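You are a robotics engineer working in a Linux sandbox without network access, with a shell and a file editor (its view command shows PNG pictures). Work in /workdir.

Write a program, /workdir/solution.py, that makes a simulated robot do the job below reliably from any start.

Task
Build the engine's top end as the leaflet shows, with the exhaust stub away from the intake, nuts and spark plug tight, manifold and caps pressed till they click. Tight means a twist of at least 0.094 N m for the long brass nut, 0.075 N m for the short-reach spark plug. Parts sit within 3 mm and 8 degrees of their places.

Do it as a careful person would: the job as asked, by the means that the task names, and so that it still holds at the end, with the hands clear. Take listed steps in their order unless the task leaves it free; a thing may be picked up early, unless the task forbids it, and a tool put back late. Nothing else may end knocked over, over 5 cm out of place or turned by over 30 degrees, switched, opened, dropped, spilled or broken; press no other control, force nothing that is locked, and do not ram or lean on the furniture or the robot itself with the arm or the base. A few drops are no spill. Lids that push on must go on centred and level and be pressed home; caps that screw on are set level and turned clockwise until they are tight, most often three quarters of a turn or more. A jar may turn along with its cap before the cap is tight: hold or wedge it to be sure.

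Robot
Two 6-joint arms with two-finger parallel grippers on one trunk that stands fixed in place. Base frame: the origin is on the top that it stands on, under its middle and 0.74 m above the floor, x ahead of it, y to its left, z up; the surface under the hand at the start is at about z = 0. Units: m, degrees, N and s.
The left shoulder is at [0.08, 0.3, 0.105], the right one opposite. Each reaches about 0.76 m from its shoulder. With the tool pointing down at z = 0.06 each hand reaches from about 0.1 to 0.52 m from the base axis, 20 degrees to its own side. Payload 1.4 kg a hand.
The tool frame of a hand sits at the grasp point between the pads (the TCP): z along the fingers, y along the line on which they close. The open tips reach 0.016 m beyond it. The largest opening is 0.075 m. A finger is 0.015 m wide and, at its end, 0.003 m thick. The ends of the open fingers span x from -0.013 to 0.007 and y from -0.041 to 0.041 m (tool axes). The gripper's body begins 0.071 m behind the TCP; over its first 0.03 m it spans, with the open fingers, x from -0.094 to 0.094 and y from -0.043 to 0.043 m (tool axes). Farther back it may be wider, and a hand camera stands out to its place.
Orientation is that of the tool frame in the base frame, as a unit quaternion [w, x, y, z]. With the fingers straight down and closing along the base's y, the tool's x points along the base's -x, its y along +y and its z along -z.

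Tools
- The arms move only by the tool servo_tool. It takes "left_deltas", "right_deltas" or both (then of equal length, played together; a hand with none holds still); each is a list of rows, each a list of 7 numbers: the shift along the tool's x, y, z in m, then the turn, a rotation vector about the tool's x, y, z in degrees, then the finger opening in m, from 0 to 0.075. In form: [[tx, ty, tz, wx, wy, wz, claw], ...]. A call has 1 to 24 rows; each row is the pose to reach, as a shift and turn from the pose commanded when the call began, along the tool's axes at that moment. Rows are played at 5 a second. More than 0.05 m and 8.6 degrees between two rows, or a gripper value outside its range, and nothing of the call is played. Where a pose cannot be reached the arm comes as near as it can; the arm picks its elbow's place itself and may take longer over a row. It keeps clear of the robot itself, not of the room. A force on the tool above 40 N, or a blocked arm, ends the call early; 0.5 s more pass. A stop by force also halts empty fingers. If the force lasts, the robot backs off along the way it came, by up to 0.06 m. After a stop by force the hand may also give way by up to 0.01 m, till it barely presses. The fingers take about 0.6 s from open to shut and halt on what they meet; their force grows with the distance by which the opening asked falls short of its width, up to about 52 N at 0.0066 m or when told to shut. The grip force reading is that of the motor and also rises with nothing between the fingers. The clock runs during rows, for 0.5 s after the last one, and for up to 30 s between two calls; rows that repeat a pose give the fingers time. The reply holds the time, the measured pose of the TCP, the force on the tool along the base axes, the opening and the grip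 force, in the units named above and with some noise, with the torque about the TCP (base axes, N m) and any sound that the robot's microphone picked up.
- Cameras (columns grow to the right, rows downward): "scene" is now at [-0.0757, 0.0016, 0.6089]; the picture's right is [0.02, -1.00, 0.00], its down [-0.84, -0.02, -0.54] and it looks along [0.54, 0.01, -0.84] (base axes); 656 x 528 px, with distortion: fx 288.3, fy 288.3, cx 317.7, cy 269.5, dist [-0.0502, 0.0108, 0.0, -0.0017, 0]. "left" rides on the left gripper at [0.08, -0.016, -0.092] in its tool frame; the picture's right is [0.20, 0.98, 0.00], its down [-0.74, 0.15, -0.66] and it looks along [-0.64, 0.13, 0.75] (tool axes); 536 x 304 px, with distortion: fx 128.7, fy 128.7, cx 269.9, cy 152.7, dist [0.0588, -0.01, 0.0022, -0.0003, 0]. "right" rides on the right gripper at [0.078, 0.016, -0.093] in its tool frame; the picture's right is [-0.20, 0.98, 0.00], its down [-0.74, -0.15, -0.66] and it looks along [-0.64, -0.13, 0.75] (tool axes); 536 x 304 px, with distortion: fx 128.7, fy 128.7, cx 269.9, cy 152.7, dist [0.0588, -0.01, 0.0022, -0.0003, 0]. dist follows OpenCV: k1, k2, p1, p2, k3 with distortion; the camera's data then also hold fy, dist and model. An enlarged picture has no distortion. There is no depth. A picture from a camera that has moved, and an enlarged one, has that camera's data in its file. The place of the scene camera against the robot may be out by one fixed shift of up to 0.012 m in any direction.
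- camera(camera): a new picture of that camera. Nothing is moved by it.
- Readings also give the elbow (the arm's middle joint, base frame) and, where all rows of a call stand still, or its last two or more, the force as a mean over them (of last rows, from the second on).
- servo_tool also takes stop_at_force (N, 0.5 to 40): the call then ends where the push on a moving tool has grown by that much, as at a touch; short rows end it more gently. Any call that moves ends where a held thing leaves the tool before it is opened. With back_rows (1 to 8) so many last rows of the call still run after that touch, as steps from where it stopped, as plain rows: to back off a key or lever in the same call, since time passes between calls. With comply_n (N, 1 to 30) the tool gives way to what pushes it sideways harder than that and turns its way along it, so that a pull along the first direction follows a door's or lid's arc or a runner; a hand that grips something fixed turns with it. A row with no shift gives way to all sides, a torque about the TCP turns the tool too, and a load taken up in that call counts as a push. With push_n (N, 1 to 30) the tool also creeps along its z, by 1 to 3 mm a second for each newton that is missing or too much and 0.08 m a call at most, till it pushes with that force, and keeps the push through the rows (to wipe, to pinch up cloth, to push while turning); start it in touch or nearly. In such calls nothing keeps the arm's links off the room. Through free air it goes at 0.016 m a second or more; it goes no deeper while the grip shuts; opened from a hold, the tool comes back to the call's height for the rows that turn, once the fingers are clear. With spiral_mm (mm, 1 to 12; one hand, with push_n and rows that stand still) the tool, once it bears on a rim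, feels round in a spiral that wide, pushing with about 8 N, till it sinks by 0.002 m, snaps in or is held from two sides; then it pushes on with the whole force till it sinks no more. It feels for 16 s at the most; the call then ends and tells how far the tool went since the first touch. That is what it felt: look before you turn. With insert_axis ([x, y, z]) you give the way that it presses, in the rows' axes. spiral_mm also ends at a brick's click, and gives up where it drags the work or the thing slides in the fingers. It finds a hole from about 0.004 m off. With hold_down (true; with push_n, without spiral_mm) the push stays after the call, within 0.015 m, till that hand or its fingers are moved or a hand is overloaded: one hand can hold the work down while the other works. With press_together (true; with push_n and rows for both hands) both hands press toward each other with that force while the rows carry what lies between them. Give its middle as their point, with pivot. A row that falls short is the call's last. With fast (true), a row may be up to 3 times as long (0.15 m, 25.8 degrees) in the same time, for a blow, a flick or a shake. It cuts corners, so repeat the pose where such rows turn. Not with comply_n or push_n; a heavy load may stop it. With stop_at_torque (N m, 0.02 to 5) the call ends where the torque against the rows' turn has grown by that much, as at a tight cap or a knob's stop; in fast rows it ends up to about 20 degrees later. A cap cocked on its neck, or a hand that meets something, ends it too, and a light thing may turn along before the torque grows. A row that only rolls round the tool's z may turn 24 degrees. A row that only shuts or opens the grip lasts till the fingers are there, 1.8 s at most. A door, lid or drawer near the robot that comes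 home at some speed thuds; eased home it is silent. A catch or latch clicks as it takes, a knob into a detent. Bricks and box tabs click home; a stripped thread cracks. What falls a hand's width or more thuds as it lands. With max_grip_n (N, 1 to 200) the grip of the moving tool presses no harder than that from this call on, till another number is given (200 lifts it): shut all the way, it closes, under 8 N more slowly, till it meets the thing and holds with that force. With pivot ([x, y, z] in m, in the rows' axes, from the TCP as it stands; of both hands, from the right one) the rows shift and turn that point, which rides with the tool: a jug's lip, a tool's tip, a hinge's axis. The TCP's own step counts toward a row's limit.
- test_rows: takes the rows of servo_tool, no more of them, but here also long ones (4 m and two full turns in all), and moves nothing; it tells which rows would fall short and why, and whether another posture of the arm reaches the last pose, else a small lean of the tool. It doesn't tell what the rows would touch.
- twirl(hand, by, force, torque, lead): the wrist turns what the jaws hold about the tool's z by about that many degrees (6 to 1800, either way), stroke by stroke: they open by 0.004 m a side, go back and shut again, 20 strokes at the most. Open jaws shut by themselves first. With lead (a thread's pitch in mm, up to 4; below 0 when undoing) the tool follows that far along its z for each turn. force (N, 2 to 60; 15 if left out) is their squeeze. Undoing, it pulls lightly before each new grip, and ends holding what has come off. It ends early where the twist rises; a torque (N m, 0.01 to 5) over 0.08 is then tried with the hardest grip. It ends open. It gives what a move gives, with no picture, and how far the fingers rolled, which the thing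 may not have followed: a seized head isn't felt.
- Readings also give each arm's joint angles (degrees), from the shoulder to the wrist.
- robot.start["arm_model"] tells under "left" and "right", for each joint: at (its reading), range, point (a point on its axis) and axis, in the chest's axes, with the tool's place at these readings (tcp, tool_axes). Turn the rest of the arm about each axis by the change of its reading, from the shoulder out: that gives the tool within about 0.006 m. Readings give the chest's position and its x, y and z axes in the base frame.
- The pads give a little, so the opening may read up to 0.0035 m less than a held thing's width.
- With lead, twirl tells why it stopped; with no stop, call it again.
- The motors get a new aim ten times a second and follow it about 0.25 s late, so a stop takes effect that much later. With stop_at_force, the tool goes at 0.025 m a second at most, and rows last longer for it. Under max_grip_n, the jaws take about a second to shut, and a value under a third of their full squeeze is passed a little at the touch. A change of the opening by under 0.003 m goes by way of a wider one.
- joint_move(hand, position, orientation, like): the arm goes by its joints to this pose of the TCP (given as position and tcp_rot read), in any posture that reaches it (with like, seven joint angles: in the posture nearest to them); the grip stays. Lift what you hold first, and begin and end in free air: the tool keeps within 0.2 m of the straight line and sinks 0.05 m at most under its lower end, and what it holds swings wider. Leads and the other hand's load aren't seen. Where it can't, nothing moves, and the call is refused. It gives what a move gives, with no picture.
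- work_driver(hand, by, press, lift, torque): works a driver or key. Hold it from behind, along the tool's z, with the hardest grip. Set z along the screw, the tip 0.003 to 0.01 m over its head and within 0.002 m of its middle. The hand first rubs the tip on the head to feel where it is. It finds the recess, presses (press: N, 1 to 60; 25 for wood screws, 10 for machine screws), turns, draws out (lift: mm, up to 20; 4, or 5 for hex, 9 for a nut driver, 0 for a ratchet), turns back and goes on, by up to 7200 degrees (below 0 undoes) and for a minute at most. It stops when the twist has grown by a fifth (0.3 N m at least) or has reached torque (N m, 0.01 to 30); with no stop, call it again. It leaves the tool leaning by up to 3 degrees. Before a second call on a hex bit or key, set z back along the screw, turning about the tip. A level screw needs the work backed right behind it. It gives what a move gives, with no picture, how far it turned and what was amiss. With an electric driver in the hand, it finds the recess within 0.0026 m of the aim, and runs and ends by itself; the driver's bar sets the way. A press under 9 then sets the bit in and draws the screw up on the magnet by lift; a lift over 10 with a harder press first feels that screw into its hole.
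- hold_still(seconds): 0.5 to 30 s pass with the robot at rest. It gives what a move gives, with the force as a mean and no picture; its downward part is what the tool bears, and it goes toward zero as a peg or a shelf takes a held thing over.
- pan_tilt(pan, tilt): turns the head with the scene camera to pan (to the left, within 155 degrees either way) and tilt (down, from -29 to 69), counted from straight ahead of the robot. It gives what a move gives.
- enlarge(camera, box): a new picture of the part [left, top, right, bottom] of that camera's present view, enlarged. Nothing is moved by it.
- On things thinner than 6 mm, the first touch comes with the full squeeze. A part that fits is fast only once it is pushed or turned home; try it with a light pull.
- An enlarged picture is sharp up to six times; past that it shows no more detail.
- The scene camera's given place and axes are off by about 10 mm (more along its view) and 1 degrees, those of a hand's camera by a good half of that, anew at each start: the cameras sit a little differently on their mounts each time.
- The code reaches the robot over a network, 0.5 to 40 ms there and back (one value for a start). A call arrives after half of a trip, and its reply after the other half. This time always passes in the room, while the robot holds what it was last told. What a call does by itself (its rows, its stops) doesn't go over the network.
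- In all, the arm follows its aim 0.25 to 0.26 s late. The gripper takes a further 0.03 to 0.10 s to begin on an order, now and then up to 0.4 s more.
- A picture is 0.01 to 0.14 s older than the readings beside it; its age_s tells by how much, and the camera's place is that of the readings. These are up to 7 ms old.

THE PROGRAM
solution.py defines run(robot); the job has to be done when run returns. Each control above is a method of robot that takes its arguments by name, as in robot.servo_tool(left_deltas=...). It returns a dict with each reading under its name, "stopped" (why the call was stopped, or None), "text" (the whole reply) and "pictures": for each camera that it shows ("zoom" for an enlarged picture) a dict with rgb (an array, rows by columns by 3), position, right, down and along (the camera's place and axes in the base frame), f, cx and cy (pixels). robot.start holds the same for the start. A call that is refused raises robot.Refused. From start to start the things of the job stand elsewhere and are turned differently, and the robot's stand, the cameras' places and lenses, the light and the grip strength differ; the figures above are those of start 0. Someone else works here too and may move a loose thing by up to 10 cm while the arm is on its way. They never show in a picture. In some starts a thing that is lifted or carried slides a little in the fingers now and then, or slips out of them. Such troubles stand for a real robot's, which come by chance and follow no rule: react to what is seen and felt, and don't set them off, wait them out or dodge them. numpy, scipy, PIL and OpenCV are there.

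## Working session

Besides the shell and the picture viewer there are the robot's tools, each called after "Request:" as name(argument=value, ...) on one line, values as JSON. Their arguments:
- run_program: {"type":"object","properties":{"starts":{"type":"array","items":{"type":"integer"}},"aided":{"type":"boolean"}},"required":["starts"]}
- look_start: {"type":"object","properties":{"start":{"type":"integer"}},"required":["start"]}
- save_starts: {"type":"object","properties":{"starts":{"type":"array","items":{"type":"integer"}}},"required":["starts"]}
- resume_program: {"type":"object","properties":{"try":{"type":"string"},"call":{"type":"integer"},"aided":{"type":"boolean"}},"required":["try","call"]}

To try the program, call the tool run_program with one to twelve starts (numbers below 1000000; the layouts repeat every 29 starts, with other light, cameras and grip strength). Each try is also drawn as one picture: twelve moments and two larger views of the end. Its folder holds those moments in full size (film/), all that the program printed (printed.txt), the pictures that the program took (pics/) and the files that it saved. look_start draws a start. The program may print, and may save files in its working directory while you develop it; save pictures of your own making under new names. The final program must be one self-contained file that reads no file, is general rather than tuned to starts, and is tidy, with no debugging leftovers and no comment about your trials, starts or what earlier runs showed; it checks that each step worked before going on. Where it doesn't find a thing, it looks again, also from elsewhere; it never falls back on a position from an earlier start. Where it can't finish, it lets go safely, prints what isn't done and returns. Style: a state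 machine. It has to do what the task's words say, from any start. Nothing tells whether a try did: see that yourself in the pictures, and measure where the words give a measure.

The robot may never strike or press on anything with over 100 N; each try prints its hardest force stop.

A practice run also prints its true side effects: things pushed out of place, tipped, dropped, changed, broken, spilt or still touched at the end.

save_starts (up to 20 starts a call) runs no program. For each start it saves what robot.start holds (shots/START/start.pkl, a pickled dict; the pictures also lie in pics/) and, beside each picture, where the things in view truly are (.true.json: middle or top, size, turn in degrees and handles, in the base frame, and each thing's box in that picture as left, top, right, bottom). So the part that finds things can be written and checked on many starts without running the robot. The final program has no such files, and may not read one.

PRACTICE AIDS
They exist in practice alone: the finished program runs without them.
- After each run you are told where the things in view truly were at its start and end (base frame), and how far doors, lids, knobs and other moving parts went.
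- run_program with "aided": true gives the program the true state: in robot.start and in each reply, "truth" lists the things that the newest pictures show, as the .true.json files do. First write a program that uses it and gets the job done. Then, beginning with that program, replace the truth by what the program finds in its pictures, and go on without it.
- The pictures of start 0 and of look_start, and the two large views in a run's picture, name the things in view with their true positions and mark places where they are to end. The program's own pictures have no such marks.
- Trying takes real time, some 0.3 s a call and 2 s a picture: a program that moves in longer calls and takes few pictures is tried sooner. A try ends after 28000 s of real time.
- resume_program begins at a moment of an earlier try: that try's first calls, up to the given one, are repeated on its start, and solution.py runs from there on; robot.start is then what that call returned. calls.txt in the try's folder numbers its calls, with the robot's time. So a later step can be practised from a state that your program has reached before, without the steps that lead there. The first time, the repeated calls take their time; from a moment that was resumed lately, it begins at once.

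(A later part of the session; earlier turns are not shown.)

```bash
cd /workdir; cat src/h_planning.py src/e_world.py
```

```text
# ---------------------------------------------------------------- planning ways and grasps

HOVER = 16.0


def balls(arm, frames):
    """Middles and radii of balls that cover the camera, the wrist and the forearm."""
    lens = apply(arm.mount, (0, 0, -12))
    on_tool = [lens, 0.65 * lens + (0, 0, -42), 0.3 * lens + (0, 0, -84), (-44, 0, -115), (-44, 0, -166)]
    elbow, wrist = frames[2, :3, 3], frames[3, :3, 3]
    forearm = wrist + np.linspace(0, 1, 5)[:, None] * (elbow - wrist)
    return np.r_[apply(frames[-1], on_tool), forearm], np.array([18, 10, 10, 42, 42, 42, 40, 40, 40, 45])


def room(arm, q, solids, opening, carried=None):
    """How far the arm at these readings stays from the solids and from itself, less a margin that grows with
    the distance from the fingertips."""
    frames = arm.frames(q)
    skin = hand_skin(opening) if carried is None else np.r_[hand_skin(opening), carried]
    middles, radii = balls(arm, frames)
    points = apply(frames[-1], skin)
    apart = np.r_[distances(solids, points, 25.0), distances(solids, middles, 70.0)]
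    for limb, low, high, radius in ((frames[1], 0, 264, 45), (frames[0], -105, 0, 60)):
        x, y, z = apply(inv(limb), np.r_[points, middles[:4]]).T
        apart[:len(x)] = np.minimum(apart[:len(x)], np.sqrt(x * x + y * y + (z - np.clip(z, low, high)) ** 2) - radius)
    return float((apart - np.r_[0.04 * np.maximum(TIP - skin[:, 2], 0), radii + 4]).min())


def raised(arm, q, height):
    """Readings with the tool that much higher, leaning outward no more than the wrist needs."""
    T = shift(z=height) @ chain(arm.hand, q)[-1]
    for lean in range(0, 80, 3):
        higher = joints(arm.hand, nudged(T, np.r_[0, 0, 0, -lean * turn(2, q[0])[:3, 1]]))
        if leeway(higher) >= min(leeway(q), 1.0) - 0.01:
            return higher
    return None


def route(arm, goal):
    """The corners of a way from the arm's aim to the goal: up, across and down."""
    solids, opening, carried = arm.world.solids(), arm.opening, arm.carried
    ladders = []
    for q in (arm.aim, goal):
        rungs = [q] + [raised(arm, q, height) for height in (25, 55, 90, 130, 170, 210, 250)]
        ladders.append([rung for rung in rungs if rung is not None])

    def clear(a, b, enough):
        count = int(np.abs((b - a) * (8, 8, 6, 5, 3, 2.5)).sum() / 22) + 2
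        return all(room(arm, a + (b - a) * k / (count - 1), solids, opening, carried) >= enough
                   for k in sorted(range(count), key=lambda k: k % 4))

    pairs = sorted(itertools.product(*(range(len(ladder)) for ladder in ladders)), key=sum)
    for enough, tucked in itertools.product((14.0, 5.0, -3.0), (False, True)):
        for up, down in pairs:
            a, b = ladders[0][up], ladders[1][down]
            across = [a, np.r_[a[0], -15, 0, 60, 0, a[5]], np.r_[b[0], -15, 0, 60, 0, b[5]], b] if tucked else [a, b]
            if all(clear(p, q, enough) for p, q in zip(across, across[1:])):
                return ladders[0][1:up + 1] + across[1:-1] + ladders[1][down::-1]
    raise Setback("no clear way")


def strain(q):
    """The cost of a posture: infinite out of reach, high near the ends of the joints."""
    if leeway(q) < 1:
        return math.inf
    return (max(0.0, 6 - leeway(q)) / 4) ** 2 + (q[5] / 200) ** 2 + (q[4] / 100) ** 2 + (q[1] / 110) ** 2


def crowding(clearance):
    return math.inf if clearance < 0 else (max(0.0, 6 - clearance) / 3.5) ** 3


def grasp_pose(hold, azimuth, lean):
    """The tool's pose in the part's frame. The camera's side of the hand rises with the lean."""
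    cosine, sine = math.cos(math.radians(lean)), math.sin(math.radians(lean))
    inward = hold.depth - 6 * (abs(cosine) + abs(sine))
    height = hold.top - inward if cosine > -0.01 else hold.bottom + inward
    return turn(2, azimuth) @ shift(hold.aside * np.sign(lean), 0, height) @ turn(1, lean) @ DOWN @ shift(z=6 - TIP)


def floor_lift(floors, tool, width, opening):
    """How far the tool has to rise for the closing hand to pass over the floors."""
    toes = [(TOE + (0, each / 2, 0)) * (1, side, 1) for each in (width, (width + opening) / 2) for side in (1, -1)]
    skin = np.concatenate([hand_skin(opening), *toes])
    points = apply(tool, skin)
    floor = ((beside(floors, points) < 1.2) * floors[:, 7:]).max(0)
    return float((floor + 0.05 * (TIP - skin[:, 2]) - points[:, 2]).max())


class Grasp:
    """One way to take a part that has the pose T, or to set it down so."""

    def __init__(self, arm, kind, T, hold, azimuth, lean):
        self.arm, self.kind, self.T, self.hold, self.azimuth, self.lean = arm, kind, T, hold, azimuth, lean
        self.key = arm.hand, hold, azimuth % kind.period if kind.period else 0, lean
        self.tool = T @ grasp_pose(hold, azimuth, lean)
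        cornered = kind.period == 60 and azimuth % 60 != 0
        self.width = hold.width * (1.15 if cornered else 1)
        self.opening, self.grounded, self.whole_cost = self.width + 14, False, None
        slant = 180 - tilt_of(self.tool)
        self.cost = math.inf
        if slant < 62 and abs(self.tool[2, 1]) < 0.48:
            self.cost = (slant / 35) ** 2 + (4 * self.tool[2, 1]) ** 2 + kind.holds.index(hold) + 3 * cornered
            self.cost += strain(arm.reading(self.tool))
        if self.cost < math.inf and leeway(arm.reading(self.over(HOVER))) < 0.5:
            self.cost = math.inf

    def over(self, margin):
        """The tool's pose, raised till the fingertips are that far above the part."""
        top = apply(self.T, self.kind.corners)[:, 2].max()
        return shift(z=top + margin - apply(self.tool, TOE)[:, 2].min()) @ self.tool

    def fitted(self, solids):
        """Chooses the opening and the height that suit the surroundings, and gives the whole cost."""
        if self.whole_cost is not None:
            return self.whole_cost
        below = (solids[:, 7] < self.kind.underside(self.T) + 1.5) | (solids[:, 7] < 18) & (solids[:, 4:6].max(1) > 30)
        highest = apply(self.T, [(0, 0, self.hold.bottom), (0, 0, self.hold.top)])[:, 2].max()
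        plain, self.whole_cost = self.tool, math.inf
        for spare, shallow, price in ((14, 0, 0.0), (9, 0, 0.6), (5.5, 0, 2.0), (7, 4, 2.5)):
            if self.cost + price >= self.whole_cost:
                break
            opening = self.width + spare
            lift = floor_lift(solids[below], plain, self.width, opening)
            tool = shift(z=max(shallow, lift)) @ plain
            tips = [apply(tool, TOE + (0, side * self.width / 2, 0))[:, 2].min() for side in (-1, 1)]
            overlap, q = highest - max(tips), self.arm.reading(tool)
            if overlap < min(2.0, self.kind.height - 1) or leeway(q) < 1:
                continue
            lens = apply(tool @ self.arm.mount, (0, 0, -12))
            clearance = min(room(self.arm, q, solids[~below], opening), distances(solids[below], lens[None])[0] - 21)
            cost = self.cost + price + 0.4 * max(0.0, 5 - overlap) + crowding(clearance)
            if cost < self.whole_cost:
                self.whole_cost, self.tool, self.opening, self.grounded = cost, tool, opening, lift > shallow - 1.5
        return self.whole_cost


def grasps(arms, kind, T):
    """The reachable ways to take a part, not yet checked for room."""
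    flipped = about(T, kind.middle)(np.r_[0, 0, 0, 180 * T[:3, 1]])
    poses = [each for each in (T, flipped) if each[2, 2] > -0.5] if kind.reversible else [T]
    found = []
    for P, hold, lean in itertools.product(poses, kind.holds, range(-180, 180, 5)):
        if hold is kind.holds[-1] or abs(lean) <= 70:
            for azimuth in range(0, 360, kind.facets or 15):
                if (P @ turn(2, azimuth) @ turn(1, lean))[2, 2] > 0.45:
                    found += [Grasp(arm, kind, P, hold, azimuth, lean) for arm in arms]
    return [grasp for grasp in found if grasp.cost < math.inf]


class Placing:
    """The best way for an arm to bring a part, which has the pose grip in the tool's frame, to its seat: how the
    part is turned, how high it is let go, and how far it can be turned back and forth there."""

    ABOVE = 9.0

    def __init__(self, arm, step, grip, width, solids):
        def free(seat, height):
            q = arm.reading(shift(z=height) @ seat @ inv(grip))
            return room(arm, q, solids, width + 7) + 1.5 if leeway(q) >= 1 else -1.0

        def swing(seat, way):
            return next((a for a in range(0, 80, 8) if min(free(seat @ turn(2, way * (a + 8)), height)
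                                                           for height in (0, step.entry + 4)) < 1), 80)

        self.cost, self.seat, self.release, self.swing = math.inf, step.seat, 0.0, (0, 0)
        least, best, most = step.slide
        options = []
        for yaw in range(0, 360, 15 if step.kind.period < 180 else step.kind.period):
            seat = step.seat @ turn(2, yaw)
            over = arm.reading(shift(z=step.entry + self.ABOVE) @ seat @ inv(grip))
            options.append((strain(over) + ((180 - tilt_of(grip)) / 35) ** 2, yaw, seat))
        for cost, _, seat in sorted(options, key=lambda each: each[:2]):
            for release in range(least, most + 1, 4):
                total = cost + (3 + 0.06 * release if release > best else 0)
                if total >= self.cost:
                    break
                total, swings = total + crowding(free(seat, release)), (0, 0)
                if step.finish == "screw" and total < self.cost:
                    swings = swing(seat, 1), swing(seat, -1)
                    total += 400 / sum(swings) - 2.5 if sum(swings) >= 48 else math.inf
                if total < self.cost:
                    self.cost, self.seat, self.release, self.swing = total, seat, release, swings
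            if step.finish == "screw" and self.cost < math.inf:
                break


Plan = collections.namedtuple("Plan", "cost grasp stage", defaults=[math.inf, None, None])
Plan.__doc__ = """How to take a part and, if it can't go to its seat at once, how to set it down on the way."""


class Planner:
    """Finds how to get a part to its seat. Grasps like those that have failed cost more."""

    def __init__(self, world, arms, step, part, failed):
        self.world, self.arms, self.step, self.kind, self.failed = world, arms, step, part.kind, failed
        self.solids = world.solids(but=part)
        self._placings = {}

    def placing_cost(self, grasp):
        hand, hold, azimuth, lean = grasp.key
        key = hand, hold, azimuth if self.kind.facets == 180 else 0, lean
        if self.kind is REED:
            key = grasp.key
        if key not in self._placings:
            grip = inv(grasp_pose(*key[1:]))
            self._placings[key] = Placing(grasp.arm, self.step, grip, grasp.width, self.solids).cost
        return self._placings[key]

    def options(self, T):
        found = grasps(self.arms, self.kind, T)
        for grasp, (arm, tool) in itertools.product(found, self.failed):
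            if arm is grasp.arm:
                grasp.cost += 2.5 * max(0.0, 1 - norm(gap(tool, grasp.tool)) / 45)
        return sorted(found, key=lambda grasp: grasp.cost)

    def direct(self, options, best=Plan()):
        """The cheapest of the grasps with which the part can be fitted."""
        for grasp in sorted(options, key=lambda each: each.cost + (each.lean / 35) ** 2):
            if grasp.cost + (grasp.lean / 35) ** 2 < best.cost and abs(grasp.lean) <= 65:
                placing = self.placing_cost(grasp)
                if grasp.cost + placing < best.cost and grasp.fitted(self.solids) + placing < best.cost:
                    best = Plan(grasp.whole_cost + placing, grasp)
        return best

    def stages(self):
        """For each arm, the free spot on the table that suits it best."""
        spots = np.array([(x, y, 0.0) for x in range(-210, 160, 15) for y in range(-450, 451, 15)])
        free = np.minimum(beside(self.solids[self.solids[:, 7] > 0], spots).min(0) - self.kind.radius, 45)
        reaches = [np.linalg.norm((spots - apply(self.world.base, foot(arm.hand)))[:, :2], axis=1) for arm in self.arms]
        return [spots[np.argmax(free - 0.2 * abs(reach - 320) - 0.03 * abs(spots[:, 1]))] for reach in reaches]

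    def rest(self, grasp):
        """How to set the part down much as it lay when it was taken with that grasp."""
        (x, y, _), lift = self.stages()[0], -self.kind.underside(grasp.T)
        middle = apply(grasp.T, self.kind.middle)
        poses = [shift(x, y, lift) @ turn(2, yaw) @ shift(*-middle[:2]) @ grasp.T for yaw in range(0, 360, 20)]
        options = [Grasp(grasp.arm, self.kind, T, grasp.hold, grasp.azimuth, grasp.lean) for T in poses]
        return min(options + [grasp], key=lambda each: each.fitted(self.solids) + 50 * (each is grasp))

    def plan(self, T):
        options = self.options(T)
        best, firsts = self.direct(options), collections.defaultdict(list)
        if best.cost < 14:
            return best
        for grasp in options:
            firsts[grasp.key].append(grasp)
        now = 90 - abs(90 - tilt_of(T)) if self.kind.reversible else tilt_of(T)
        for tilt in (tilt for tilt in self.kind.rests if tilt == 0 or 30 < abs(tilt) < now + 20):
            for (arm, spot), yaw in itertools.product(zip(self.arms, self.stages()),
                                                      range(0, 360 if tilt else self.kind.period or 1, 30)):
                seconds = grasps([arm], self.kind, self.kind.resting(*spot, yaw, tilt))
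                onward = 4 + self.direct(seconds, Plan(25 + abs(tilt) / 5 if abs(tilt) < now - 20 else math.inf)).cost
                for second in seconds:
                    for first in firsts[second.key]:
                        if first.cost + second.cost + onward < best.cost:
                            cost = first.fitted(self.solids) + second.fitted(self.solids) + onward
                            best = Plan(cost, first, second) if cost < best.cost else best
        return best


# ---------------------------------------------------------------- what stands where

def solid(points, top=None):
    """An upright box or cylinder round the points: middle, direction, half sides, rounding and top."""
    flat = np.ascontiguousarray(points[:, :2], np.float32)
    top = points[:, 2].max() if top is None else top
    (x, y), (length, width), angle = cv2.minAreaRect(flat)
    centre, radius = cv2.minEnclosingCircle(flat)
    if math.pi * radius ** 2 < length * width:
        return [*centre, 1, 0, 0, 0, radius, top]
    return [x, y, math.cos(math.radians(angle)), math.sin(math.radians(angle)), length / 2, width / 2, 0, top]


def stepped(points, shares=(0, 0.3, 0.5, 0.7)):
    """Solids that follow a body where it narrows toward its top."""
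    low, high = points[:, 2].min(), points[:, 2].max()
    solids = []
    for lower, upper in zip(shares, (*shares[1:], 1)):
        step = solid(points[points[:, 2] >= low + lower * (high - low)], low + upper * (high - low))
        if solids and sum(step[4:7]) > sum(solids[-1][4:7]) - 1.5:
            solids[-1][7] = step[7]
        else:
            solids.append(step)
    return solids


def beside(solids, points):
    """How far each point is from each solid, seen from above."""
    x, y, c, s, a, b, rounding, _ = solids.T[:, :, None]
    dx, dy = points[:, 0] - x, points[:, 1] - y
    u, v = np.abs(c * dx + s * dy) - a, np.abs(c * dy - s * dx) - b
    return np.sqrt(np.maximum(u, 0) ** 2 + np.maximum(v, 0) ** 2) + np.minimum(np.maximum(u, v), 0) - rounding


def distances(solids, points, far=40.0):
    """How far each point is from the nearest solid."""
    low, high = points.min(0), points.max(0)
    close = beside(solids, (low + high)[None] / 2)[:, 0] < far + norm((high - low)[:2]) / 2
    solids = solids[close & (solids[:, 7] > low[2] - far)].astype(np.float32)
    points = points.astype(np.float32)
    side, over = beside(solids, points), points[:, 2] - solids[:, 7:]
    apart = np.where((side > 0) & (over > 0), np.sqrt(side * side + over * over), np.maximum(side, over))
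    return apart.min(0, initial=far)


FIXED = np.array([solid(piece.faces.reshape(-1, 3)) for piece in FIXTURES + NEIGHBOURS + [TABLE]]
                 + [[x + dx, y + dy, 1, 0, 0, 0, (outer - inner) / 2, top] for x, y, outer, inner, top in HOLDERS
                    for dx, dy, _ in circle((outer + inner) / 2, 0, int(outer))])


class Part:
    """A part with its pose, how well it showed there and from where."""

    def __init__(self, kind, T, score, eye):
        self.kind, self.T, self.score, self.eye = kind, T, score, eye
        self.fitted = False

    @property
    def middle(self):
        return apply(self.T, self.kind.middle)

    @property
    def skin(self):
        return apply(self.T, self.kind.skin)

    def overlaps(self, other):
        return any(beside(np.array([solid(a.skin)]), b.middle[None])[0, 0] < 0
                   and b.skin[:, 2].min() < a.skin[:, 2].max() - 0.6 and a.skin[:, 2].min() < b.skin[:, 2].max() + 1
                   for a, b in ((self, other), (other, self))) or norm(self.middle - other.middle) < 8


class World:
    """The bench with the parts that are known to lie on it or to sit on the engine."""

    def __init__(self):
        self.calibration = Calibration()
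        self.leaflet = None
        self.parts, self.mirages = [], []

    @property
    def base(self):
        return inv(self.calibration.bench())

    def loose(self, kind):
        return [part for part in self.parts if part.kind is kind and not part.fitted]

    def bodies(self, but=None):
        return [(BENCH, np.eye(4))] + [(part.kind.shape, part.T) for part in self.parts if part is not but]

    def furniture(self):
        """The solids of everything but the parts."""
        robot = [circle(52, 60), circle(42, 130), circle(24, 330) - (8, 0, 0), circle(40, 700) - (50, 0, 0)]
        robot += [ring + (60, y, 0) for y in (-300, 300) for ring in (circle(45, 140), oblong(68, 200, 2))]
        board = [oblong(200 - x, 435, 1.74 * (x + 10)) + (100 + x / 2 - 3, 0, 0) for x in range(0, 150, 10)]
        return np.r_[FIXED, [solid(apply(self.base, ring)) for ring in robot],
                     [solid(apply(self.leaflet, ring)) for ring in board]]

    def solids(self, but=None):
        parts = [step for part in self.parts if part is not but for step in stepped(part.skin)]
        return np.r_[self.furniture(), np.reshape(parts, (-1, 8))]

    def floors(self):
        """The solids on which a part may rest."""
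        solids = np.r_[self.furniture(), np.reshape([solid(part.skin) for part in self.parts if part.fitted], (-1, 8))]
        engine = np.hypot(*solids[:, :2].T) < 100
        return solids[(solids[:, 4:7].max(1) > 16) & (engine | (solids[:, 7] < 18))]


def supported(floors, kind, T, eye):
    """The poses like T, on the line of sight through it, in which a part rests on one of the floors."""
    middle, found = apply(T, kind.middle), []
    levels = np.unique(floors[:, 7])[::-1]
    moves = (levels - kind.underside(T))[:, None] * (middle - eye) / (middle[2] - eye[2])
    for level, move, apart in zip(levels, moves, beside(floors, middle + moves).T):
        if (apart[floors[:, 7] == level].min() < (0.5 * kind.radius if kind.height < 2 else 2.5)
                and apart[floors[:, 7] > level].min(initial=0) > -1.5):
            found.append(shift(*move) @ T)
    return found
```

```bash
cd /workdir; cat src/b_shapes.py; cat src/f_seeing.py
```

```text
# ---------------------------------------------------------------- the bench
# Its frame lies on the table under the bore: x away from the robot, the intake toward -y.

DECK, STUD_TOP, INTAKE_TOP, INTAKE_Y = 84.0, 178.0, 79.5, -82.0
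STUDS = ((20, -26), (-20, 26), (20, 26), (-20, -26))
CORNERS = tuple(itertools.product((-1, 1), repeat=2))


def crankcase():
    crank = shift(z=43.8) @ turn(1, -90)
    pieces = [block(124, 190, 0, 8, step=4).at(0, -25),
              block(58.2, 78.2, 78, DECK, 7).where(lambda x, y, z: z > 83),
              block(52.3, 74.7, 8, 78, 4),
              lathe([(16.5, DECK), (16.5, 119.5), (14.5, 121.2), (0, 121.2)], 32),
              (lathe([(22, 56), (22, 73.5), (17.8, 73.5), (17.8, INTAKE_TOP), (0, INTAKE_TOP)], 32)
               + rim(oblong(17.4, 23.6, INTAKE_TOP))).at(0, INTAKE_Y),
              block(41.5, 105, 8, 56, 5).at(0, -52.5).where(lambda x, y, z: z < 52),
              lathe([(0, -51.4), (32.5, -51.4), (32.5, -36), (0, -36)], 32).moved(crank),
              lathe([(31.1, 26), (31.1, 33), (0, 33)], 32).moved(crank),
              lathe([(13.7, 33), (13.7, 41), (0, 41)]).moved(crank),
              lathe([(5.5, 41), (5.5, 56), (0, 56)], 12).moved(crank)]
    pieces += [prism(circle(6.2, 8, 6), 12).at(51.2 * a, 84.2 * b - 25).where(lambda x, y, z: z > 11.9)
               for a, b in CORNERS]
    stud = lathe([(3, DECK), (3, STUD_TOP - 1.8), (2, STUD_TOP), (0, STUD_TOP)], 16, 1.5)
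    return pieces + [stud.at(x, y).where(lambda x, y, z: abs(z - STUD_TOP + 1.8) > 0.1) for x, y in STUDS]


def boards():
    pieces = [block(7, 190, 9, 17).at(34.4, 230.4)]
    for x, y, length, width in ((-17.9, 230.4, 165, 220), (-7.8, -290.3, 185, 200)):
        pieces.append(block(length, width, 0, 9, step=3).at(x, y).where(lambda x, y, z: z > 8))
        pieces += [prism(circle(3.3, 9, 12), 10.4).at(x + a * (length / 2 - 7), y + b * (width / 2 - 7))
                   for a, b in CORNERS]
    pieces += [block(75, 5.8, 9, 17).at(-52.8, y) for y in (154.4, 196.6, 264.6, 306.8)]
    return pieces + [prism(circle(3, 9, 12), 15).at(-14.8, y) for y in (-220.7, -270.7)]


HOLDERS = ((50, -230.3, 13.4, 7.2, 21.5), (45, -350.4, 20.5, 14.2, 29.7))
RINGS = [lathe([(outer, 9), (outer, top), (inner, top), (inner, 9)]).at(x, y) for x, y, outer, inner, top in HOLDERS]
FIXTURES = crankcase() + boards()
ENGINE = sum(crankcase())
BENCH = sum(FIXTURES + RINGS)
NEIGHBOURS = [block(120, 220, 0, 100).at(372, 420), prism(circle(42, 0), 70).at(360, -408),
              prism(circle(58, 0), 85).at(68, 600), prism(circle(52, 0), 35).at(-58, 603),
              block(2000, 100, 0, 2000, step=2000).at(0, -740), block(100, 2000, 0, 2000, step=2000).at(475, 0)]
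TABLE = block(3000, 3000, -40, 0, step=3000)
LEAFLET = block(300, 427, -4, 0, step=10).at(150).moved(turn(1, -60)).where(lambda x, y, z: z > 1.732 * x - 0.1)
FOOTING = [lathe([(50, 0), (50, 8), (0, 8)], 32).where(lambda x, y, z: z > 7.9)] + [
    block(68, 200, 0, 2, 8).at(60, y).where(lambda x, y, z: (z > 1.9) & (abs(y) < 255)) for y in (-300, 300)]


# ---------------------------------------------------------------- the hand

def finger():
    """One finger in the tool's frame, with its pad on y = 0."""
    sections = ((-60, 8.0, -70.5, 4.4, 23.6, 2.6), (-49.0, 8.0, -65.5, 3.4, 23.6, 2.6), (-11.5, 5.3, -30.0, 0.8, 7.6, -0.5),
                (3.6, 5.5, -16.8, 0.0, 5.0, 0), (12.0, 5.5, -8.8, 0, 3.4, 0), (16, 5.5, -5.4, 0, 3.1, 0))
    rings = [np.array([(front - bevel, back, z), (rear, back, z), (rear, pad, z), (front, pad, z)])
             for z, front, rear, pad, back, bevel in sections]
    return loft(rings + [np.broadcast_to(rings[-1].mean(0), (4, 3))], 2).where(lambda x, y, z: z > -50)


FINGER = finger()
TIP = 17.0
TOE = np.array([(x, y, TIP) for x in (-6.5, -3, 0, 3, 6) for y in (0, 3)])
FINGER_SKIN = np.r_[TOE, [p for p in FINGER.dots(3.0) if 2 < p[2] < 15], [p for p in FINGER.dots(6.0) if p[2] <= 2]]
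PALM = block(92, 88, -92, -61, step=100).at(-42)
PALM_SKIN = PALM.dots(10.0)
WRIST = PALM + prism(circle(40, -205, 8), -92, 200).at(-44) + block(80, 30, -112, -88, step=100).at(35)
LENS = block(40, 40, -28, -2, step=100)
LIMB = lathe([(0, -45), (45, -45), (45, 300), (0, 300)], 8, 400)
PEDESTAL = prism(circle(50, 0, 8), 140, 400)
POLE = loft([circle(20, 100, 8), circle(20, 550, 8) - (68, 0, 0)], 500) + prism(circle(52, 0, 8), 50, 400)


def fingers(opening):
    one = FINGER.at(0, opening / 2)
    return one + one.moved(np.diag([1.0, -1, 1, 1]))


def hand_skin(opening):
    one = FINGER_SKIN + (0, opening / 2, 0)
    return np.r_[one, one * (1, -1, 1), PALM_SKIN]


# ---------------------------------------------------------------- the parts

Hold = collections.namedtuple("Hold", "width bottom top depth aside", defaults=[0.0])
Hold.__doc__ = """A band round a part for the pads, how deep the tips go past its top and how far beside the axis."""


class Kind:
    """A sort of part. Its frame lies in the middle of its underside as it is fitted.

    tints: the least and most of its colour (see tint); holds: the widest last; period: the turn about its axis that
    leaves it the same (0 if it is round); facets: the same for where it can be gripped; rests: the tilts about y at
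    which it can lie; reversible: either end may go down."""

    def __init__(self, name, shape, tints, holds, period=0, facets=None, rests=(0,), reversible=False, mass=0.01,
                 squeeze=200):
        self.name, self.shape, self.tints, self.period = name, shape, np.array(tints), period
        self.holds = [Hold(*each) for each in holds]
        self.facets = period if facets is None else facets
        self.rests, self.reversible, self.mass, self.squeeze = rests, reversible, mass, squeeze
        self.corners = np.unique(shape.faces.reshape(-1, 3).round(2), axis=0)
        self.height = float(self.corners[:, 2].max())
        self.middle = np.array([0, 0, self.height / 2])
        self.radius = float(np.linalg.norm(self.corners - self.middle, axis=1).max())
        self.skin = shape.dots(max(4.0, self.radius / 7))
        self._sketches = {}

    def sketch(self, eye):
        """A rough outline as seen from an eye given in the part's frame."""
        key = tuple(np.round(6 * unit(eye - self.middle)))
        if key not in self._sketches:
            points, along = outline(self.shape, np.eye(4), self.middle + 300 * unit(np.array(key)), most=200)
            every = max(1, len(points) // 48)
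            self._sketches[key] = points[::every], along[::every]
        return self._sketches[key]

    def resting(self, x, y, level, yaw, tilt):
        """The pose in which the part lies on a level with its middle over (x, y)."""
        T = turn(2, yaw) @ turn(1, tilt) @ turn(2, 30 if self.period == 60 else 0) @ shift(*-self.middle)
        return shift(x, y, level - self.underside(T)) @ T

    def underside(self, T):
        return float(apply(T, self.corners)[:, 2].min())


def tube(outer, inner, height, bevel):
    return lathe([(inner, 0), (outer - bevel, 0), (outer, bevel), (outer, height - bevel), (outer - bevel, height),
                  (inner, height), (inner, 0)], 24, 1.2)


def cup(outer, inner, height):
    return lathe([(0, height - 2), (inner, height - 2), (inner, 0), (outer, 0), (outer, height - 1),
                  (outer - 1, height), (0, height)], 32, 2).where(lambda x, y, z: (z < 1) | (np.hypot(x, y) > inner + 0.2))


def stud_holes(radius, z):
    return sum(rim(circle(radius, z, 16)).at(y, x) for x, y in STUDS)


def gasket(bore, hole):
    return block(78, 58, 0, 1, 7) + rim(circle(bore, 1, 48)) + stud_holes(hole, 1)


def cylinder():
    return (block(78, 58, 0, 56, 7).where(lambda x, y, z: (z < 0.1) | (z > 55.9)) + rim(circle(17, 56, 48))
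            + stud_holes(5.1, 56) + lathe([(9.5, 39), (9.5, 54), (0, 54)], step=1).moved(shift(z=21) @ turn(1, 90)))


def head():
    bosses = sum(lathe([(7.8, 7), (7.8, 23.6), (3.5, 23.6), (3.5, 7)], 16).at(y, x) for x, y in STUDS)
    bosses += lathe([(13.2, 7), (13.2, 23.8), (7.2, 23.8), (7.2, 7)], 32)
    fins = sum(block(76, 1.6, 7, 22.4, step=8).at(0, 7.1 * k) for k in (-1.5, -0.5, 0.5, 1.5))
    return block(78, 58, 0, 7, 7) + (bosses + fins).where(lambda x, y, z: z > 22.3) + stud_holes(3.5, 0).moved(turn(0, 180))


def plug():
    return (lathe([(0, 0), (5.8, 0), (6.5, 0.7), (6.5, 10.5), (9.5, 10.5), (9.5, 20.3)], step=2)
            + prism(circle(12.1, 20.3, 6), 29.8, 2).moved(turn(2, 30))
            + lathe([(5.9, 29.8), (5.9, 60), (4.4, 62), (2.9, 62), (2.9, 68), (0, 68)], 16, 2))


def reed():
    wedge = loft([oblong(0, 0, 0), oblong(2.4, 22.3, 0), oblong(16.5, 22.3, 20)], 1)
    return wedge + lathe([(0, 20), (16, 20), (16, 22.7), (11, 22.7), (11, 35), (8.1, 35), (8.1, 22.7)], 32, 2)


def manifold():
    return lathe([(11.5, 17), (18.2, 11), (18.2, 0), (22, 0), (22, 13), (13.6, 19.5), (13.6, 34), (11.5, 34),
                  (11.5, 17)], 32).where(lambda x, y, z: (z < 0.1) | (z > 33.9) | (np.hypot(x, y) > np.interp(z, (11, 19.5), (21, 13))))


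def nut():
    hole = rim(circle(3.2, 0, 16))
    return prism(circle(7.5, 0, 6), 18, 1.2).moved(turn(2, 30)) + hole.at(z=18) + hole.moved(turn(0, 180))


METAL, BLACK = ((-0.7, -0.4, -0.6), (3, 0.0, -0.05)), ((-4, -0.5, -0.6), (-0.25, 0.0, -0.05))
DOWEL = Kind("dowel", tube(4.85, 3.4, 19, 0.5), BLACK, [(9.7, 0, 19, 11)], rests=(0, 90), reversible=True)
BASE_GASKET = Kind("base gasket", gasket(18.3, 5.2), ((-1, -1.2, -0.3), (1, -0.35, 0.3)), [(58, 0, 1, 6, 22)], 180,
                   reversible=True, squeeze=25)
CYLINDER = Kind("cylinder", cylinder(), METAL, [(58, 0, 56, 20)], 360, 180, rests=(0, -90, 180), mass=0.42)
HEAD_GASKET = Kind("head gasket", gasket(17.2, 3.4), ((-1.5, -0.3, -0.5), (2, 0.8, 1)), [(58, 0, 1, 6)], 180,
                   reversible=True, squeeze=25)
HEAD = Kind("head", head(), BLACK, [(58, 0, 7, 7)], 180, rests=(0, 90, 180), mass=0.15)
WASHER = Kind("washer", tube(7.5, 3.4, 3, 0.4), METAL, [(15, 0, 3, 5, -2.5)], rests=(0, 27), reversible=True)
NUT = Kind("nut", nut(), ((-1.5, -0.2, 0.2), (1, 0.4, 1.5)), [(13, 0, 18, 12)], 60, 30, rests=(0, 90), reversible=True)
PLUG = Kind("spark plug", plug(), METAL, [(21, 20.3, 29.8, 12)], 60, 30, rests=(0, 82, 98), mass=0.05)
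SUPPRESSOR = Kind("suppressor cap", cup(10, 6.5, 43), ((-1.5, 0.2, 0.15), (1, 1.1, 1.5)), [(20, 0, 43, 18)],
                  rests=(0, 90, 180))
REED = Kind("reed valve", reed(), ((-1.5, -0.4, -0.6), METAL[1]), [(21, 22.7, 35, 9), (32, 20, 22.7, 6.5)], 180, 0,
            rests=(0, 54, 112, 180))
MANIFOLD = Kind("manifold", manifold(), BLACK, [(27.2, 19.5, 34, 12), (44, 0, 13, 11)], rests=(0, 90, 112, 180))
DUST_CAP = Kind("red cap", cup(17.5, 14, 11.5), ((-1.5, 0.55, -0.5), (1, 2, 0.25)), [(35, 0, 11.5, 9)],
                rests=(0, 90, 180))


class Step:
    """A part's place on the engine, the height at which its underside first meets its guide, how it is made fast,
    and the least, the best and the most that it is left to slide down by itself."""

    def __init__(self, kind, place, entry, finish="lay", slide=(0, 0, 0), yaw=90):
        self.kind, self.seat, self.finish, self.slide = kind, shift(*place) @ turn(2, yaw), finish, slide
        self.entry = entry - place[2]


STEPS = [*(Step(DOWEL, (x, y, 79.5), STUD_TOP, slide=(0, 0, 45)) for x, y in STUDS[:2]),
         Step(BASE_GASKET, (0, 0, DECK), STUD_TOP, slide=(7, 11, 35)),
         Step(CYLINDER, (0, 0, 85), STUD_TOP),
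         Step(HEAD_GASKET, (0, 0, 141), STUD_TOP, slide=(7, 11, 15)),
         Step(HEAD, (0, 0, 142), STUD_TOP, slide=(0, 0, 4)),
         *(Step(WASHER, (x, y, 166), STUD_TOP, slide=(2, 2, 6)) for x, y in STUDS),
         *(Step(NUT, (x, y, 169), STUD_TOP, "screw") for x, y in STUDS),
         Step(PLUG, (0, 0, 155.5), 166, "screw"),
         Step(SUPPRESSOR, (0, 0, 188), 223.5, "press"),
         Step(REED, (0, INTAKE_Y, 59.5), INTAKE_TOP, slide=(0, 0, 12), yaw=0),
         Step(MANIFOLD, (0, INTAKE_Y, 73.5), 83, "press"),
         Step(DUST_CAP, (0, INTAKE_Y, 99), 107.5, "press")]
KINDS = (CYLINDER, HEAD, BASE_GASKET, HEAD_GASKET, MANIFOLD, DUST_CAP, SUPPRESSOR, PLUG, REED, NUT, WASHER, DOWEL)


# ---------------------------------------------------------------- finding things in pictures

FAINT, CLEAR = 0.38, 0.52


def match(views, kind, T, spread, others, reach=5):
    """Fits a part to pictures. Gives how well it shows there, and its pose."""
    place, start, score = about(T, kind.middle), None, 0.0
    for width in (reach, 3):
        edges, share = [], 0.0
        for view in views:
            points, along = outline(kind.shape, T, view.eye, most=260)
            spots, screens = apply(T, points), others + [body for body in view.near if body[0] is not kind.shape]
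            seen = view.shows(view.project(spots)) & ~hidden(spots, view.eye, screens, 2.5)
            if seen.sum() >= max(12, 0.3 * len(seen)):
                edges.append((view, points[seen], along[seen], lambda x, back=inv(view.T): back @ place(x)))
                share = max(share, seen.mean())
        if not edges:
            return 0.0, T
        fit = Fit(edges, spread, width, start)
        T, start, score = place(fit.x), fit.x, fit.score * min(1.0, 0.55 + 0.6 * share)
        if score < 0.25:
            break
    return score, T


def follow(view, kind, guesses, spread, others, stray, normal):
    """Finds a part that is near one of the guessed poses, up to stray away in the plane with that normal."""
    middle = apply(guesses[0], kind.middle)
    scale = view.f / apply(inv(view.T), middle)[2]
    small = view.halved(round(math.log2(kind.radius * scale / 32)))
    reach, found = min(int(stray * scale * small.f / view.f) + 2, 70), []
    for T in guesses:
        points, along = outline(kind.shape, T, view.eye, most=200)
        score, moved = peak(small.slide(*small.trace(inv(view.T) @ T, points, along), reach))
        middle = apply(T, kind.middle)
        ray = small.rays(small.project(middle) + moved)
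        found.append((score, shift(*view.eye - middle + ray * ((middle - view.eye) @ normal) / (ray @ normal)) @ T))
    starts = guesses[:1] + [T for _, T in sorted(found, key=lambda each: -each[0])[:3]]
    return max((match([view], kind, T, spread, others, 7) for T in starts), key=lambda each: each[0])


def tint(view, kind, T, others):
    """The part's colour against that of the wood."""
    points = apply(T, kind.middle + 0.85 * (kind.skin[::1 + len(kind.skin) // 150] - kind.middle))
    uv = view.project(points[~hidden(points, view.eye, others)])
    u, v = uv[view.shows(uv)].round().astype(int).T
    if not len(u):
        return np.zeros(3)
    return np.median(colour_of(view.rgb[v, u]), 0) - view.wood


def hunt(floors, view, kind, tilts, allowed):
    """Poses at which the picture has edges like those of a part at rest, with rough scores."""
    cell, found = 0.12 * view.f, []
    spans = [(np.arange(n) + 0.5) * size / n for size in (view.width, view.height) for n in [math.ceil(size / cell)]]
    pixels = np.array(list(itertools.product(*spans)))
    ledges = floors[floors[:, 7] > 18][:, (0, 1, 7)] + (0, 0, kind.height / 3)
    spots = np.r_[view.on_level(pixels[view.rays(pixels)[:, 2] < -0.25], 6 + kind.height / 3),
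                  ledges[view.shows(view.project(ledges))]]
    for x, y, z in spots[allowed(spots, 0.1 * np.linalg.norm(spots - view.eye, axis=1))]:
        across = 2 * kind.radius * view.f / apply(inv(view.T), (x, y, z))[2]
        small = view.halved(round(math.log2(across / 42)))
        reach = min(int(0.06 * small.f) + 2, 70)
        for tilt in tilts if across > 13 else ():
            period = kind.period if tilt % 180 == 0 else 180 if kind.reversible and tilt == 90 else 360
            for yaw in range(0, period or 1, 12 if kind.radius > 30 else 45 if kind is WASHER else 20):
                T = kind.resting(x, y, z - kind.height / 3, yaw, tilt)
                edges = small.trace(inv(view.T) @ T, *kind.sketch(apply(inv(T), view.eye)))
                found.append((*peak(small.slide(*edges, reach)), small, T))
    poses = []
    for score, moved, small, T in sorted(found, key=lambda each: -each[0])[:40]:
        middle = apply(T, kind.middle)
        T = shift(*small.on_level(small.project(middle) + moved, middle[2]) - middle) @ T
        rests = [P for P in supported(floors, kind, T, view.eye) if allowed(apply(P, kind.middle)[None], 0)[0]]
        poses += [(score, view, P) for P in rests]
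    return poses


def looseness(kind, T):
    """How far the pose of a part at rest may differ from a guess at it."""
    rocking = 5 if kind.height < 2 else 0.3 if abs(T[2, 2]) > 0.99 else 3
    return 4, 4, 0.3 + 0.4 * rocking, rocking, rocking, 12


def likeness(view, kind, T, others):
    """1 where the picture has the part's colour, less the more it differs."""
    colour = tint(view, kind, T, others)
    excess = np.maximum(np.maximum(kind.tints[0] - colour, colour - kind.tints[1]), 0)
    return max(0.4, 1 - float(excess @ (1, 2.5, 2.5)))


def sightings(world, views, kind, tilts, allowed, tries):
    """Parts of a kind that the pictures may show, where allowed(spots, margin) holds."""
    floors, others, tried, parts = world.floors(), world.bodies(), [], []
    rough = sorted((each for view in views for each in hunt(floors, view, kind, tilts, allowed)), key=lambda e: -e[0])
    for _, view, T in rough:
        spot = apply(T, kind.middle)
        known = any(norm(spot - part.middle) < 8 for part in world.parts)
        if len(tried) < tries and not known and sum(norm(spot - other) < kind.radius for other in tried) < 4:
            tried.append(spot)
            score, T = match([view], kind, T, looseness(kind, T), others, 8 if kind.radius > 20 else 4)
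            parts.append(Part(kind, T, score * likeness(view, kind, T, others + view.near), view.eye))
    return parts


def discover(world, views, kind, allowed):
    """Adds to the world the parts of a kind that it lacks, as far as the pictures show them."""
    wanted = sum(step.kind is kind for step in STEPS) - sum(part.kind is kind for part in world.parts)
    taken = world.parts + [part for part in world.mirages if part.kind is kind]
    enough = min(CLEAR, FAINT + 0.04 * (len(taken) - len(world.parts)))
    seen, kept = [], []
    for tilts in (kind.rests[:1], kind.rests[1:]):
        if sum(part.score > CLEAR for part in kept) < wanted:
            seen, kept = seen + sightings(world, views, kind, tilts, allowed, 10 + 5 * wanted), []
            for part in sorted(seen, key=lambda each: -each.score):
                if part.score > enough and len(kept) < wanted and not any(map(part.overlaps, kept + taken)):
                    kept.append(part)
    for part in kept:  #D
        note("found", kind.name, part.score, part.middle, yaw_of(part.T), tilt_of(part.T))  #D
    world.parts += kept


def anchor(world, view, camera, shape=BENCH, reach=8):
    """Teaches the calibration what the fixed edges in a picture say about the pose that camera() gives."""
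    T = view.T = camera()
    others = view.near + world.bodies()[1:]
    inside = view.shows(view.project(shape.edges[:, 0]), -10)
    points, along = outline(Shape(shape.faces, shape.edges[inside]), np.eye(4), view.eye, others, 1000)
    if len(points) < 70:
        return 0.0
    J = world.calibration.slopes(camera)
    spread = world.calibration.spread(J)
    fit = Fit([(view, points, along, lambda x: inv(nudged(T, x)))], spread, reach)
    surprise = math.sqrt(fit.x @ np.linalg.solve(spread, fit.x))
    note("anchor", fit.score, fit.count, fit.x, "surprise", surprise)  #D
    if fit.score < FAINT or surprise > 8:
        return 0.0
    world.calibration.learn(J, fit)
    view.T = camera()
    mark(view, points)  #D
    return fit.score


def locate(world, view, camera, shape=BENCH):
    """As anchor, for a picture in which the shape may be far from where it is expected."""
    T = view.T = camera()
    points, along = outline(shape, np.eye(4), view.eye, view.near, 1200)
    inside = view.shows(view.project(points))
    if inside.sum() < 70:
        return 0.0
    points, along, small, guesses = points[inside], along[inside], view.halved(), []
    ahead = unit(points.mean(0) - view.eye)
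    for roll, depth in itertools.product((-6, -3, 0, 3, 6), (-20, 0, 20)):
        guess = nudged(T, np.r_[ahead * depth, ahead * roll])
        score, moved = peak(small.slide(*small.trace(inv(guess), points, along), 40))
        guesses.append((score, guess @ shift(*(-moved * apply(inv(guess), points.mean(0))[2] / small.f))))
    spread = world.calibration.spread(world.calibration.slopes(camera))
    fits = [Fit([(view, points, along, lambda x: inv(nudged(T, x)))], spread, 12, gap(T, guess))
            for _, guess in sorted(guesses, key=lambda each: -each[0])[:5]]
    best = max(fits, key=lambda fit: fit.score)
    note("locate", [fit.score for fit in fits], best.x)  #D
    if best.score < FAINT:
        return 0.0
    world.calibration.assume(camera, nudged(T, best.x))
    return anchor(world, view, camera, shape)
```

```bash
cd /workdir; ls runs/012_start1 runs/012_start1/film; grep -n "^50 \|^49 \|^48 \|^51 " runs/012_start1/log.txt | cut -c1-400; grep -A3 "^50 " runs/012_start1/notes.txt | head -5 | cut -c1-600; cat dev/header.py | head -80
```

```text
runs/012_start1:
calls.txt
film
film.png
log.txt
notes.txt
pics
printed.txt
solution.py

runs/012_start1/film:
00_0s.png
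01_14s.png
02_15s.png
03_55s.png
04_70s.png
05_86s.png
06_91s.png
07_108s.png
08_136s.png
09_173s.png
10_191s.png
11_215s.png
21:48 80s servo_tool left 24 {} [323.9 311.9 310.0] F [-0.40 -1.60 -2.50] M [-0.02 0.02 0.06] w 59.60 0.00 wall 229 cpu 43
22:49 81s servo_tool left 3 {} [324.2 300.5 325.0] F [-0.60 -1.20 0.90] M [0.02 0.07 0.09] w 59.60 0.00 wall 231 cpu 43
23:50 86s servo_tool right 24 {} [193.8 -484.5 209.7] F [0.20 1.10 0.40] M [0.05 -0.04 0.09] w 61.40 0.10 wall 237 cpu 43
24:51 90s servo_tool right 19 {} [329.4 -314.5 319.8] F [0.80 -1.50 0.00] M [0.01 0.06 0.02] w 60.40 0.00 wall 242 cpu 43
50 86s !! {'stopped': 'stopped in row 23 (right hand): the force on the tool passed its limit at 45 N (the readings are from after the stop); the commanded pose is now the measured one', 'stops so far': '1, the hardest at 45 N', 'stopped in row 23 (right hand)': 'the force on the tool passed its limit at 45 N (the readings are from after the stop); the commanded pose is now the measured one'}
50 86s SETBACK stopped in row 23 (right hand): the force on the tool passed its limit at 45 N (the readings are from after the stop); the commanded pose is now the measured one
50 86s == RECOVER dowel
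51 90s !! {'stops so far': '1, the hardest at 45 N'}
51 90s SETBACK the arm didn't get where it was sent
import os
os.environ['OMP_NUM_THREADS'] = '1'; os.environ['OPENBLAS_NUM_THREADS'] = '1'
import pickle, time, re, traceback, io
import numpy as np, cv2
class DEV:
    n = 0; t = 0.0; marks = 0; cpu = time.process_time(); wall = time.time(); truth = None
    m = re.search(r'start(\d+)', os.getcwd()); start = int(m.group(1)) if m else -1
    out = None; limit = 1500
def _fmt(a):
    if isinstance(a, np.ndarray) or isinstance(a, (list, tuple)) and len(a) and isinstance(a[0], (float, np.floating)):
        return '[' + ' '.join('%.1f' % x if abs(x) >= 10 else '%.2f' % x for x in np.ravel(a)) + ']'
    return '%.2f' % a if isinstance(a, (float, np.floating)) else str(a)
def note(*a, file='notes.txt'):
    line = '%d %.0fs ' % (DEV.n, DEV.t) + ' '.join(map(_fmt, a))
    if DEV.out: return DEV.out(line)
    with open(file, 'a') as f: f.write(line + '\n')
KNOWN = ('time', 'left_', 'right_', 'chest', 'head', 'left joints allow', 'right joints allow')
def called(name, args, r):
    DEV.n += 1; DEV.marks = 0; DEV.t = r.get('time', DEV.t)
    if r.get('pictures'): DEV.truth = r.get('truth')
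    h = 'left' if 'left_deltas' in args else 'right'
    if 'time' in r:
        extra = [l for l in r['text'].split('\n') if not l.startswith(KNOWN + ('heard',))]
        keys = {k: v for k, v in r.items() if not k.startswith(KNOWN + ('text', 'pictures', 'truth')) and v}
        note(name, h, len(args.get(h + '_deltas', [])), {k: v for k, v in args.items() if 'deltas' not in k}, 1000 * np.array(r[h + '_position']), 'F', np.array(r[h + '_contact_force']),
             'M', np.array(r[h + '_ft_torque']), 'w', 1000 * r[h + '_grip_width'], r[h + '_grasp_force'], 'wall %d cpu %d' % (time.time() - DEV.wall, time.process_time() - DEV.cpu), file='log.txt')
        if keys: note('!!', keys)
def mark(view, points, tag=''):
    if DEV.out: return
    k = 2
    if getattr(view, '_im', None) is None:
        view._im = cv2.resize(view.rgb[:, :, ::-1], None, fx=k, fy=k, interpolation=cv2.INTER_CUBIC); view._k = 0
    col = [(0, 255, 0), (0, 0, 255), (255, 0, 255), (255, 255, 0)][view._k % 4]; view._k += 1
    for u, v in (view.project(points) + 0.5) * k - 0.5:
        if 0 <= u < k * view.width - 1 and 0 <= v < k * view.height - 1: view._im[int(v):int(v) + 2, int(u):int(u) + 2] = col
    cv2.putText(view._im, str(view.number), (4, 22), 0, 0.8, (255, 255, 255), 2)
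    os.makedirs('/workdir/marks/' + os.path.basename(os.getcwd()), exist_ok=True)
    cv2.imwrite('/workdir/marks/%s/%04d.jpg' % (os.path.basename(os.getcwd()), view.number), view._im, [1, 90])
TRUE = {'dowel': 'hollow', 'nut': 'long', 'washer': 'thick', 'base gasket': 'green', 'head gasket': 'copper', 'cylinder': 'finned', 'head': 'cylinder', 'suppressor cap': 'orange', 'reed valve': 'reed', 'spark plug': 'short', 'manifold': 'intake', 'red cap': 'red'}
def mark_part(view, kind, T):
    ts = [(apply(DEV.world.base, 1000 * np.array(t['centre'])) - apply(T, kind.middle), t) for t in DEV.truth or [] if t['name'].startswith(TRUE[kind.name])]
    if ts:
        d, t = min(ts, key=lambda e: norm(e[0])); note('   truth-est', d, 'z', t['foot_top_z'], 'tilt', t['tilt'], 'yaw', t['yaw'])
    mark(view, apply(T, outline(kind.shape, T, view.eye, [b for b in view.near if b[0] is not kind.shape], most=260)[0]))
def _names():
    g = globals(); d = {k: v for k, v in g.items() if isinstance(v, (Kind, Shape)) or isinstance(v, type) and v.__module__ == Kind.__module__}
    d.update({'step%d' % i: s for i, s in enumerate(STEPS)}); return d
def snapshot(builder, state):
    DEV.world = builder.world
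    if time.time() - DEV.wall > DEV.limit or os.path.exists('/workdir/STOP'): raise TimeoutError('dev limit')
    note('==', state.name, builder.todo[0].kind.name if builder.todo else '')
    ids = {id(v): k for k, v in _names().items()}; ids[id(builder.rig.robot)] = 'robot'
    class P(pickle.Pickler):
        def persistent_id(self, o): return 'none' if isinstance(o, np.ndarray) and o.nbytes > 400000 else ids.get(id(o))
    d = '/workdir/marks/' + os.path.basename(os.getcwd()); os.makedirs(d, exist_ok=True)
    with open('%s/%04d_%s.pkl' % (d, DEV.n, state.name), 'wb') as f: P(f).dump((builder, state.name, DEV.n))
def restore(robot, run, n, state=''):
    import glob
    names = _names(); names['robot'] = robot; names['none'] = None
    class U(pickle.Unpickler):
        def persistent_load(self, k): return names[k]
    builder, state, DEV.n = U(open(sorted(glob.glob('/workdir/marks/%s/%04d_%s*.pkl' % (run, n, state)), key=os.path.getmtime)[0], 'rb')).load()
    return builder, State[state]
```

View /workdir/runs/012_start1/film/05_86s.png

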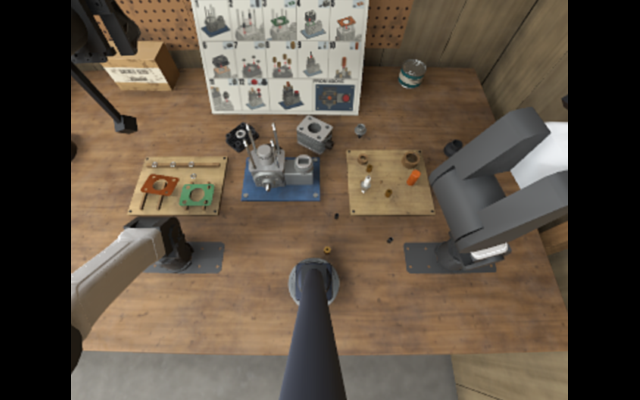

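```bash
cd /workdir; for s in 0 1 2 3 6 8 9 12; do echo "--- $s"; for n in $(grep "!! {'stopped'" runs/012_start$s/notes.txt | cut -d' ' -f1 | head -3); do grep "^$n " runs/012_start$s/log.txt | cut -c1-110; grep "^$n .*!! {'stopped" runs/012_start$s/notes.txt | cut -c1-140; done; done
```

```text
--- 0
243 451s servo_tool right 24 {} [101.4 -604.3 324.4] F [0.10 -0.40 1.80] M [-0.06 0.05 -0.12] w 60.20 0.20 wal
243 451s !! {'stopped': 'stopped in row 17 (right hand): the force on the tool passed its limit at 40 N (the readings are from after the sto
244 452s servo_tool right 14 {} [119.7 -596.7 320.6] F [-1.70 2.80 -4.40] M [0.06 0.04 -0.03] w 63.80 0.10 wal
244 452s !! {'stopped': 'stopped in row 4 (right hand): the force on the tool passed its limit at 43 N (the readings are from after the stop
409 812s servo_tool right 24 {} [75.7 -547.4 173.4] F [-3.30 -4.30 3.20] M [0.07 0.06 -0.01] w 59.80 0.10 wall
409 812s !! {'stopped': 'stopped in row 11 (right hand): the arm was blocked (forearm on something outside); the commanded pose is now the m
--- 1
50 86s servo_tool right 24 {} [193.8 -484.5 209.7] F [0.20 1.10 0.40] M [0.05 -0.04 0.09] w 61.40 0.10 wall 23
50 86s !! {'stopped': 'stopped in row 23 (right hand): the force on the tool passed its limit at 45 N (the readings are from after the stop)
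65 103s servo_tool right 24 {} [196.7 -483.4 210.7] F [2.00 2.10 -1.80] M [-0.10 -0.08 0.06] w 62.80 0.20 wall
65 103s !! {'stopped': 'stopped in row 22 (right hand): the force on the tool passed its limit at 48 N (the readings are from after the stop
80 119s servo_tool right 24 {} [196.9 -482.5 211.3] F [2.50 2.60 -2.00] M [-0.05 -0.04 0.08] w 65.00 0.10 wall
80 119s !! {'stopped': 'stopped in row 22 (right hand): the force on the tool passed its limit at 47 N (the readings are from after the stop
--- 2
44 71s servo_tool right 24 {} [202.2 -478.3 212.3] F [-1.10 -1.10 2.10] M [0.00 -0.08 0.17] w 61.90 0.10 wall 
44 71s !! {'stopped': 'stopped in row 24 (right hand): the force on the tool passed its limit at 45 N (the readings are from after the stop)
59 92s servo_tool right 24 {} [204.3 -477.6 209.7] F [0.70 1.40 -3.60] M [-0.12 -0.09 0.15] w 61.60 0.10 wall 
59 92s !! {'stopped': 'stopped in row 24 (right hand): the force on the tool passed its limit at 49 N (the readings are from after the stop)
74 109s servo_tool right 24 {} [201.9 -478.2 210.2] F [1.40 2.30 -4.70] M [-0.09 -0.08 0.13] w 61.90 0.10 wall
74 109s !! {'stopped': 'stopped in row 24 (right hand): the force on the tool passed its limit at 45 N (the readings are from after the stop
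--- 3
51 88s servo_tool right 24 {} [224.7 -470.1 217.9] F [-0.40 -0.10 -2.00] M [0.04 -0.04 0.17] w 65.10 0.00 wall
51 88s !! {'stopped': 'stopped in row 21 (right hand): the force on the tool passed its limit at 46 N (the readings are from after the stop)
73 129s servo_tool right 24 {} [227.3 -462.8 218.1] F [0.60 0.50 1.90] M [0.12 0.08 0.06] w 62.10 0.10 wall 35
73 129s !! {'stopped': 'stopped in row 21 (right hand): the force on the tool passed its limit at 45 N (the readings are from after the stop
95 173s servo_tool right 24 {} [223.5 -467.3 216.2] F [-1.20 -0.50 -4.70] M [-0.03 -0.13 0.11] w 62.30 0.10 wa
95 173s !! {'stopped': 'stopped in row 21 (right hand): the force on the tool passed its limit at 48 N (the readings are from after the stop
--- 6
137 267s servo_tool right 14 {} [329.7 -71.0 119.9] F [1.00 -0.40 1.50] M [0.38 -0.65 0.07] w 6.60 50.50 wall 
137 267s !! {'stopped': 'stopped in row 10 (right hand): the force on the tool passed its limit at 40 N (the readings are from after the sto
--- 8
146 292s servo_tool right 14 {} [334.9 -73.0 119.8] F [0.50 0.70 2.60] M [0.28 -0.73 -0.08] w 6.70 53.30 wall 
146 292s !! {'stopped': 'stopped in row 10 (right hand): the force on the tool passed its limit at 40 N (the readings are from after the sto
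--- 9
181 291s servo_tool right 2 {'max_grip_n': 200} [329.0 30.1 121.6] F [0.90 2.10 -0.20] M [-0.39 0.32 0.18] w 5
181 291s !! {'stopped': 'stopped in row 1 (right hand): the force on the tool passed its limit at 40 N (the readings are from after the stop
--- 12
413 763s servo_tool right 24 {} [58.0 -549.8 277.8] F [-1.40 -1.00 0.40] M [0.08 0.03 -0.01] w 59.80 0.00 wall
413 763s !! {'stopped': 'stopped in row 14 (right hand): the arm was blocked (forearm on something outside); the commanded pose is now the m
414 765s servo_tool right 15 {} [78.1 -543.9 272.7] F [-3.40 0.00 -5.50] M [0.06 -0.18 -0.06] w 63.00 0.10 wal
414 765s !! {'stopped': 'stopped in row 6 (right hand): the force on the tool passed its limit at 50 N (the readings are from after the stop
489 948s servo_tool right 24 {} [58.9 -555.8 278.1] F [-0.40 0.40 -0.50] M [0.03 0.00 -0.02] w 60.10 0.00 wall
489 948s !! {'stopped': 'stopped in row 13 (right hand): the arm was blocked (forearm on something outside); the commanded pose is now the m
```

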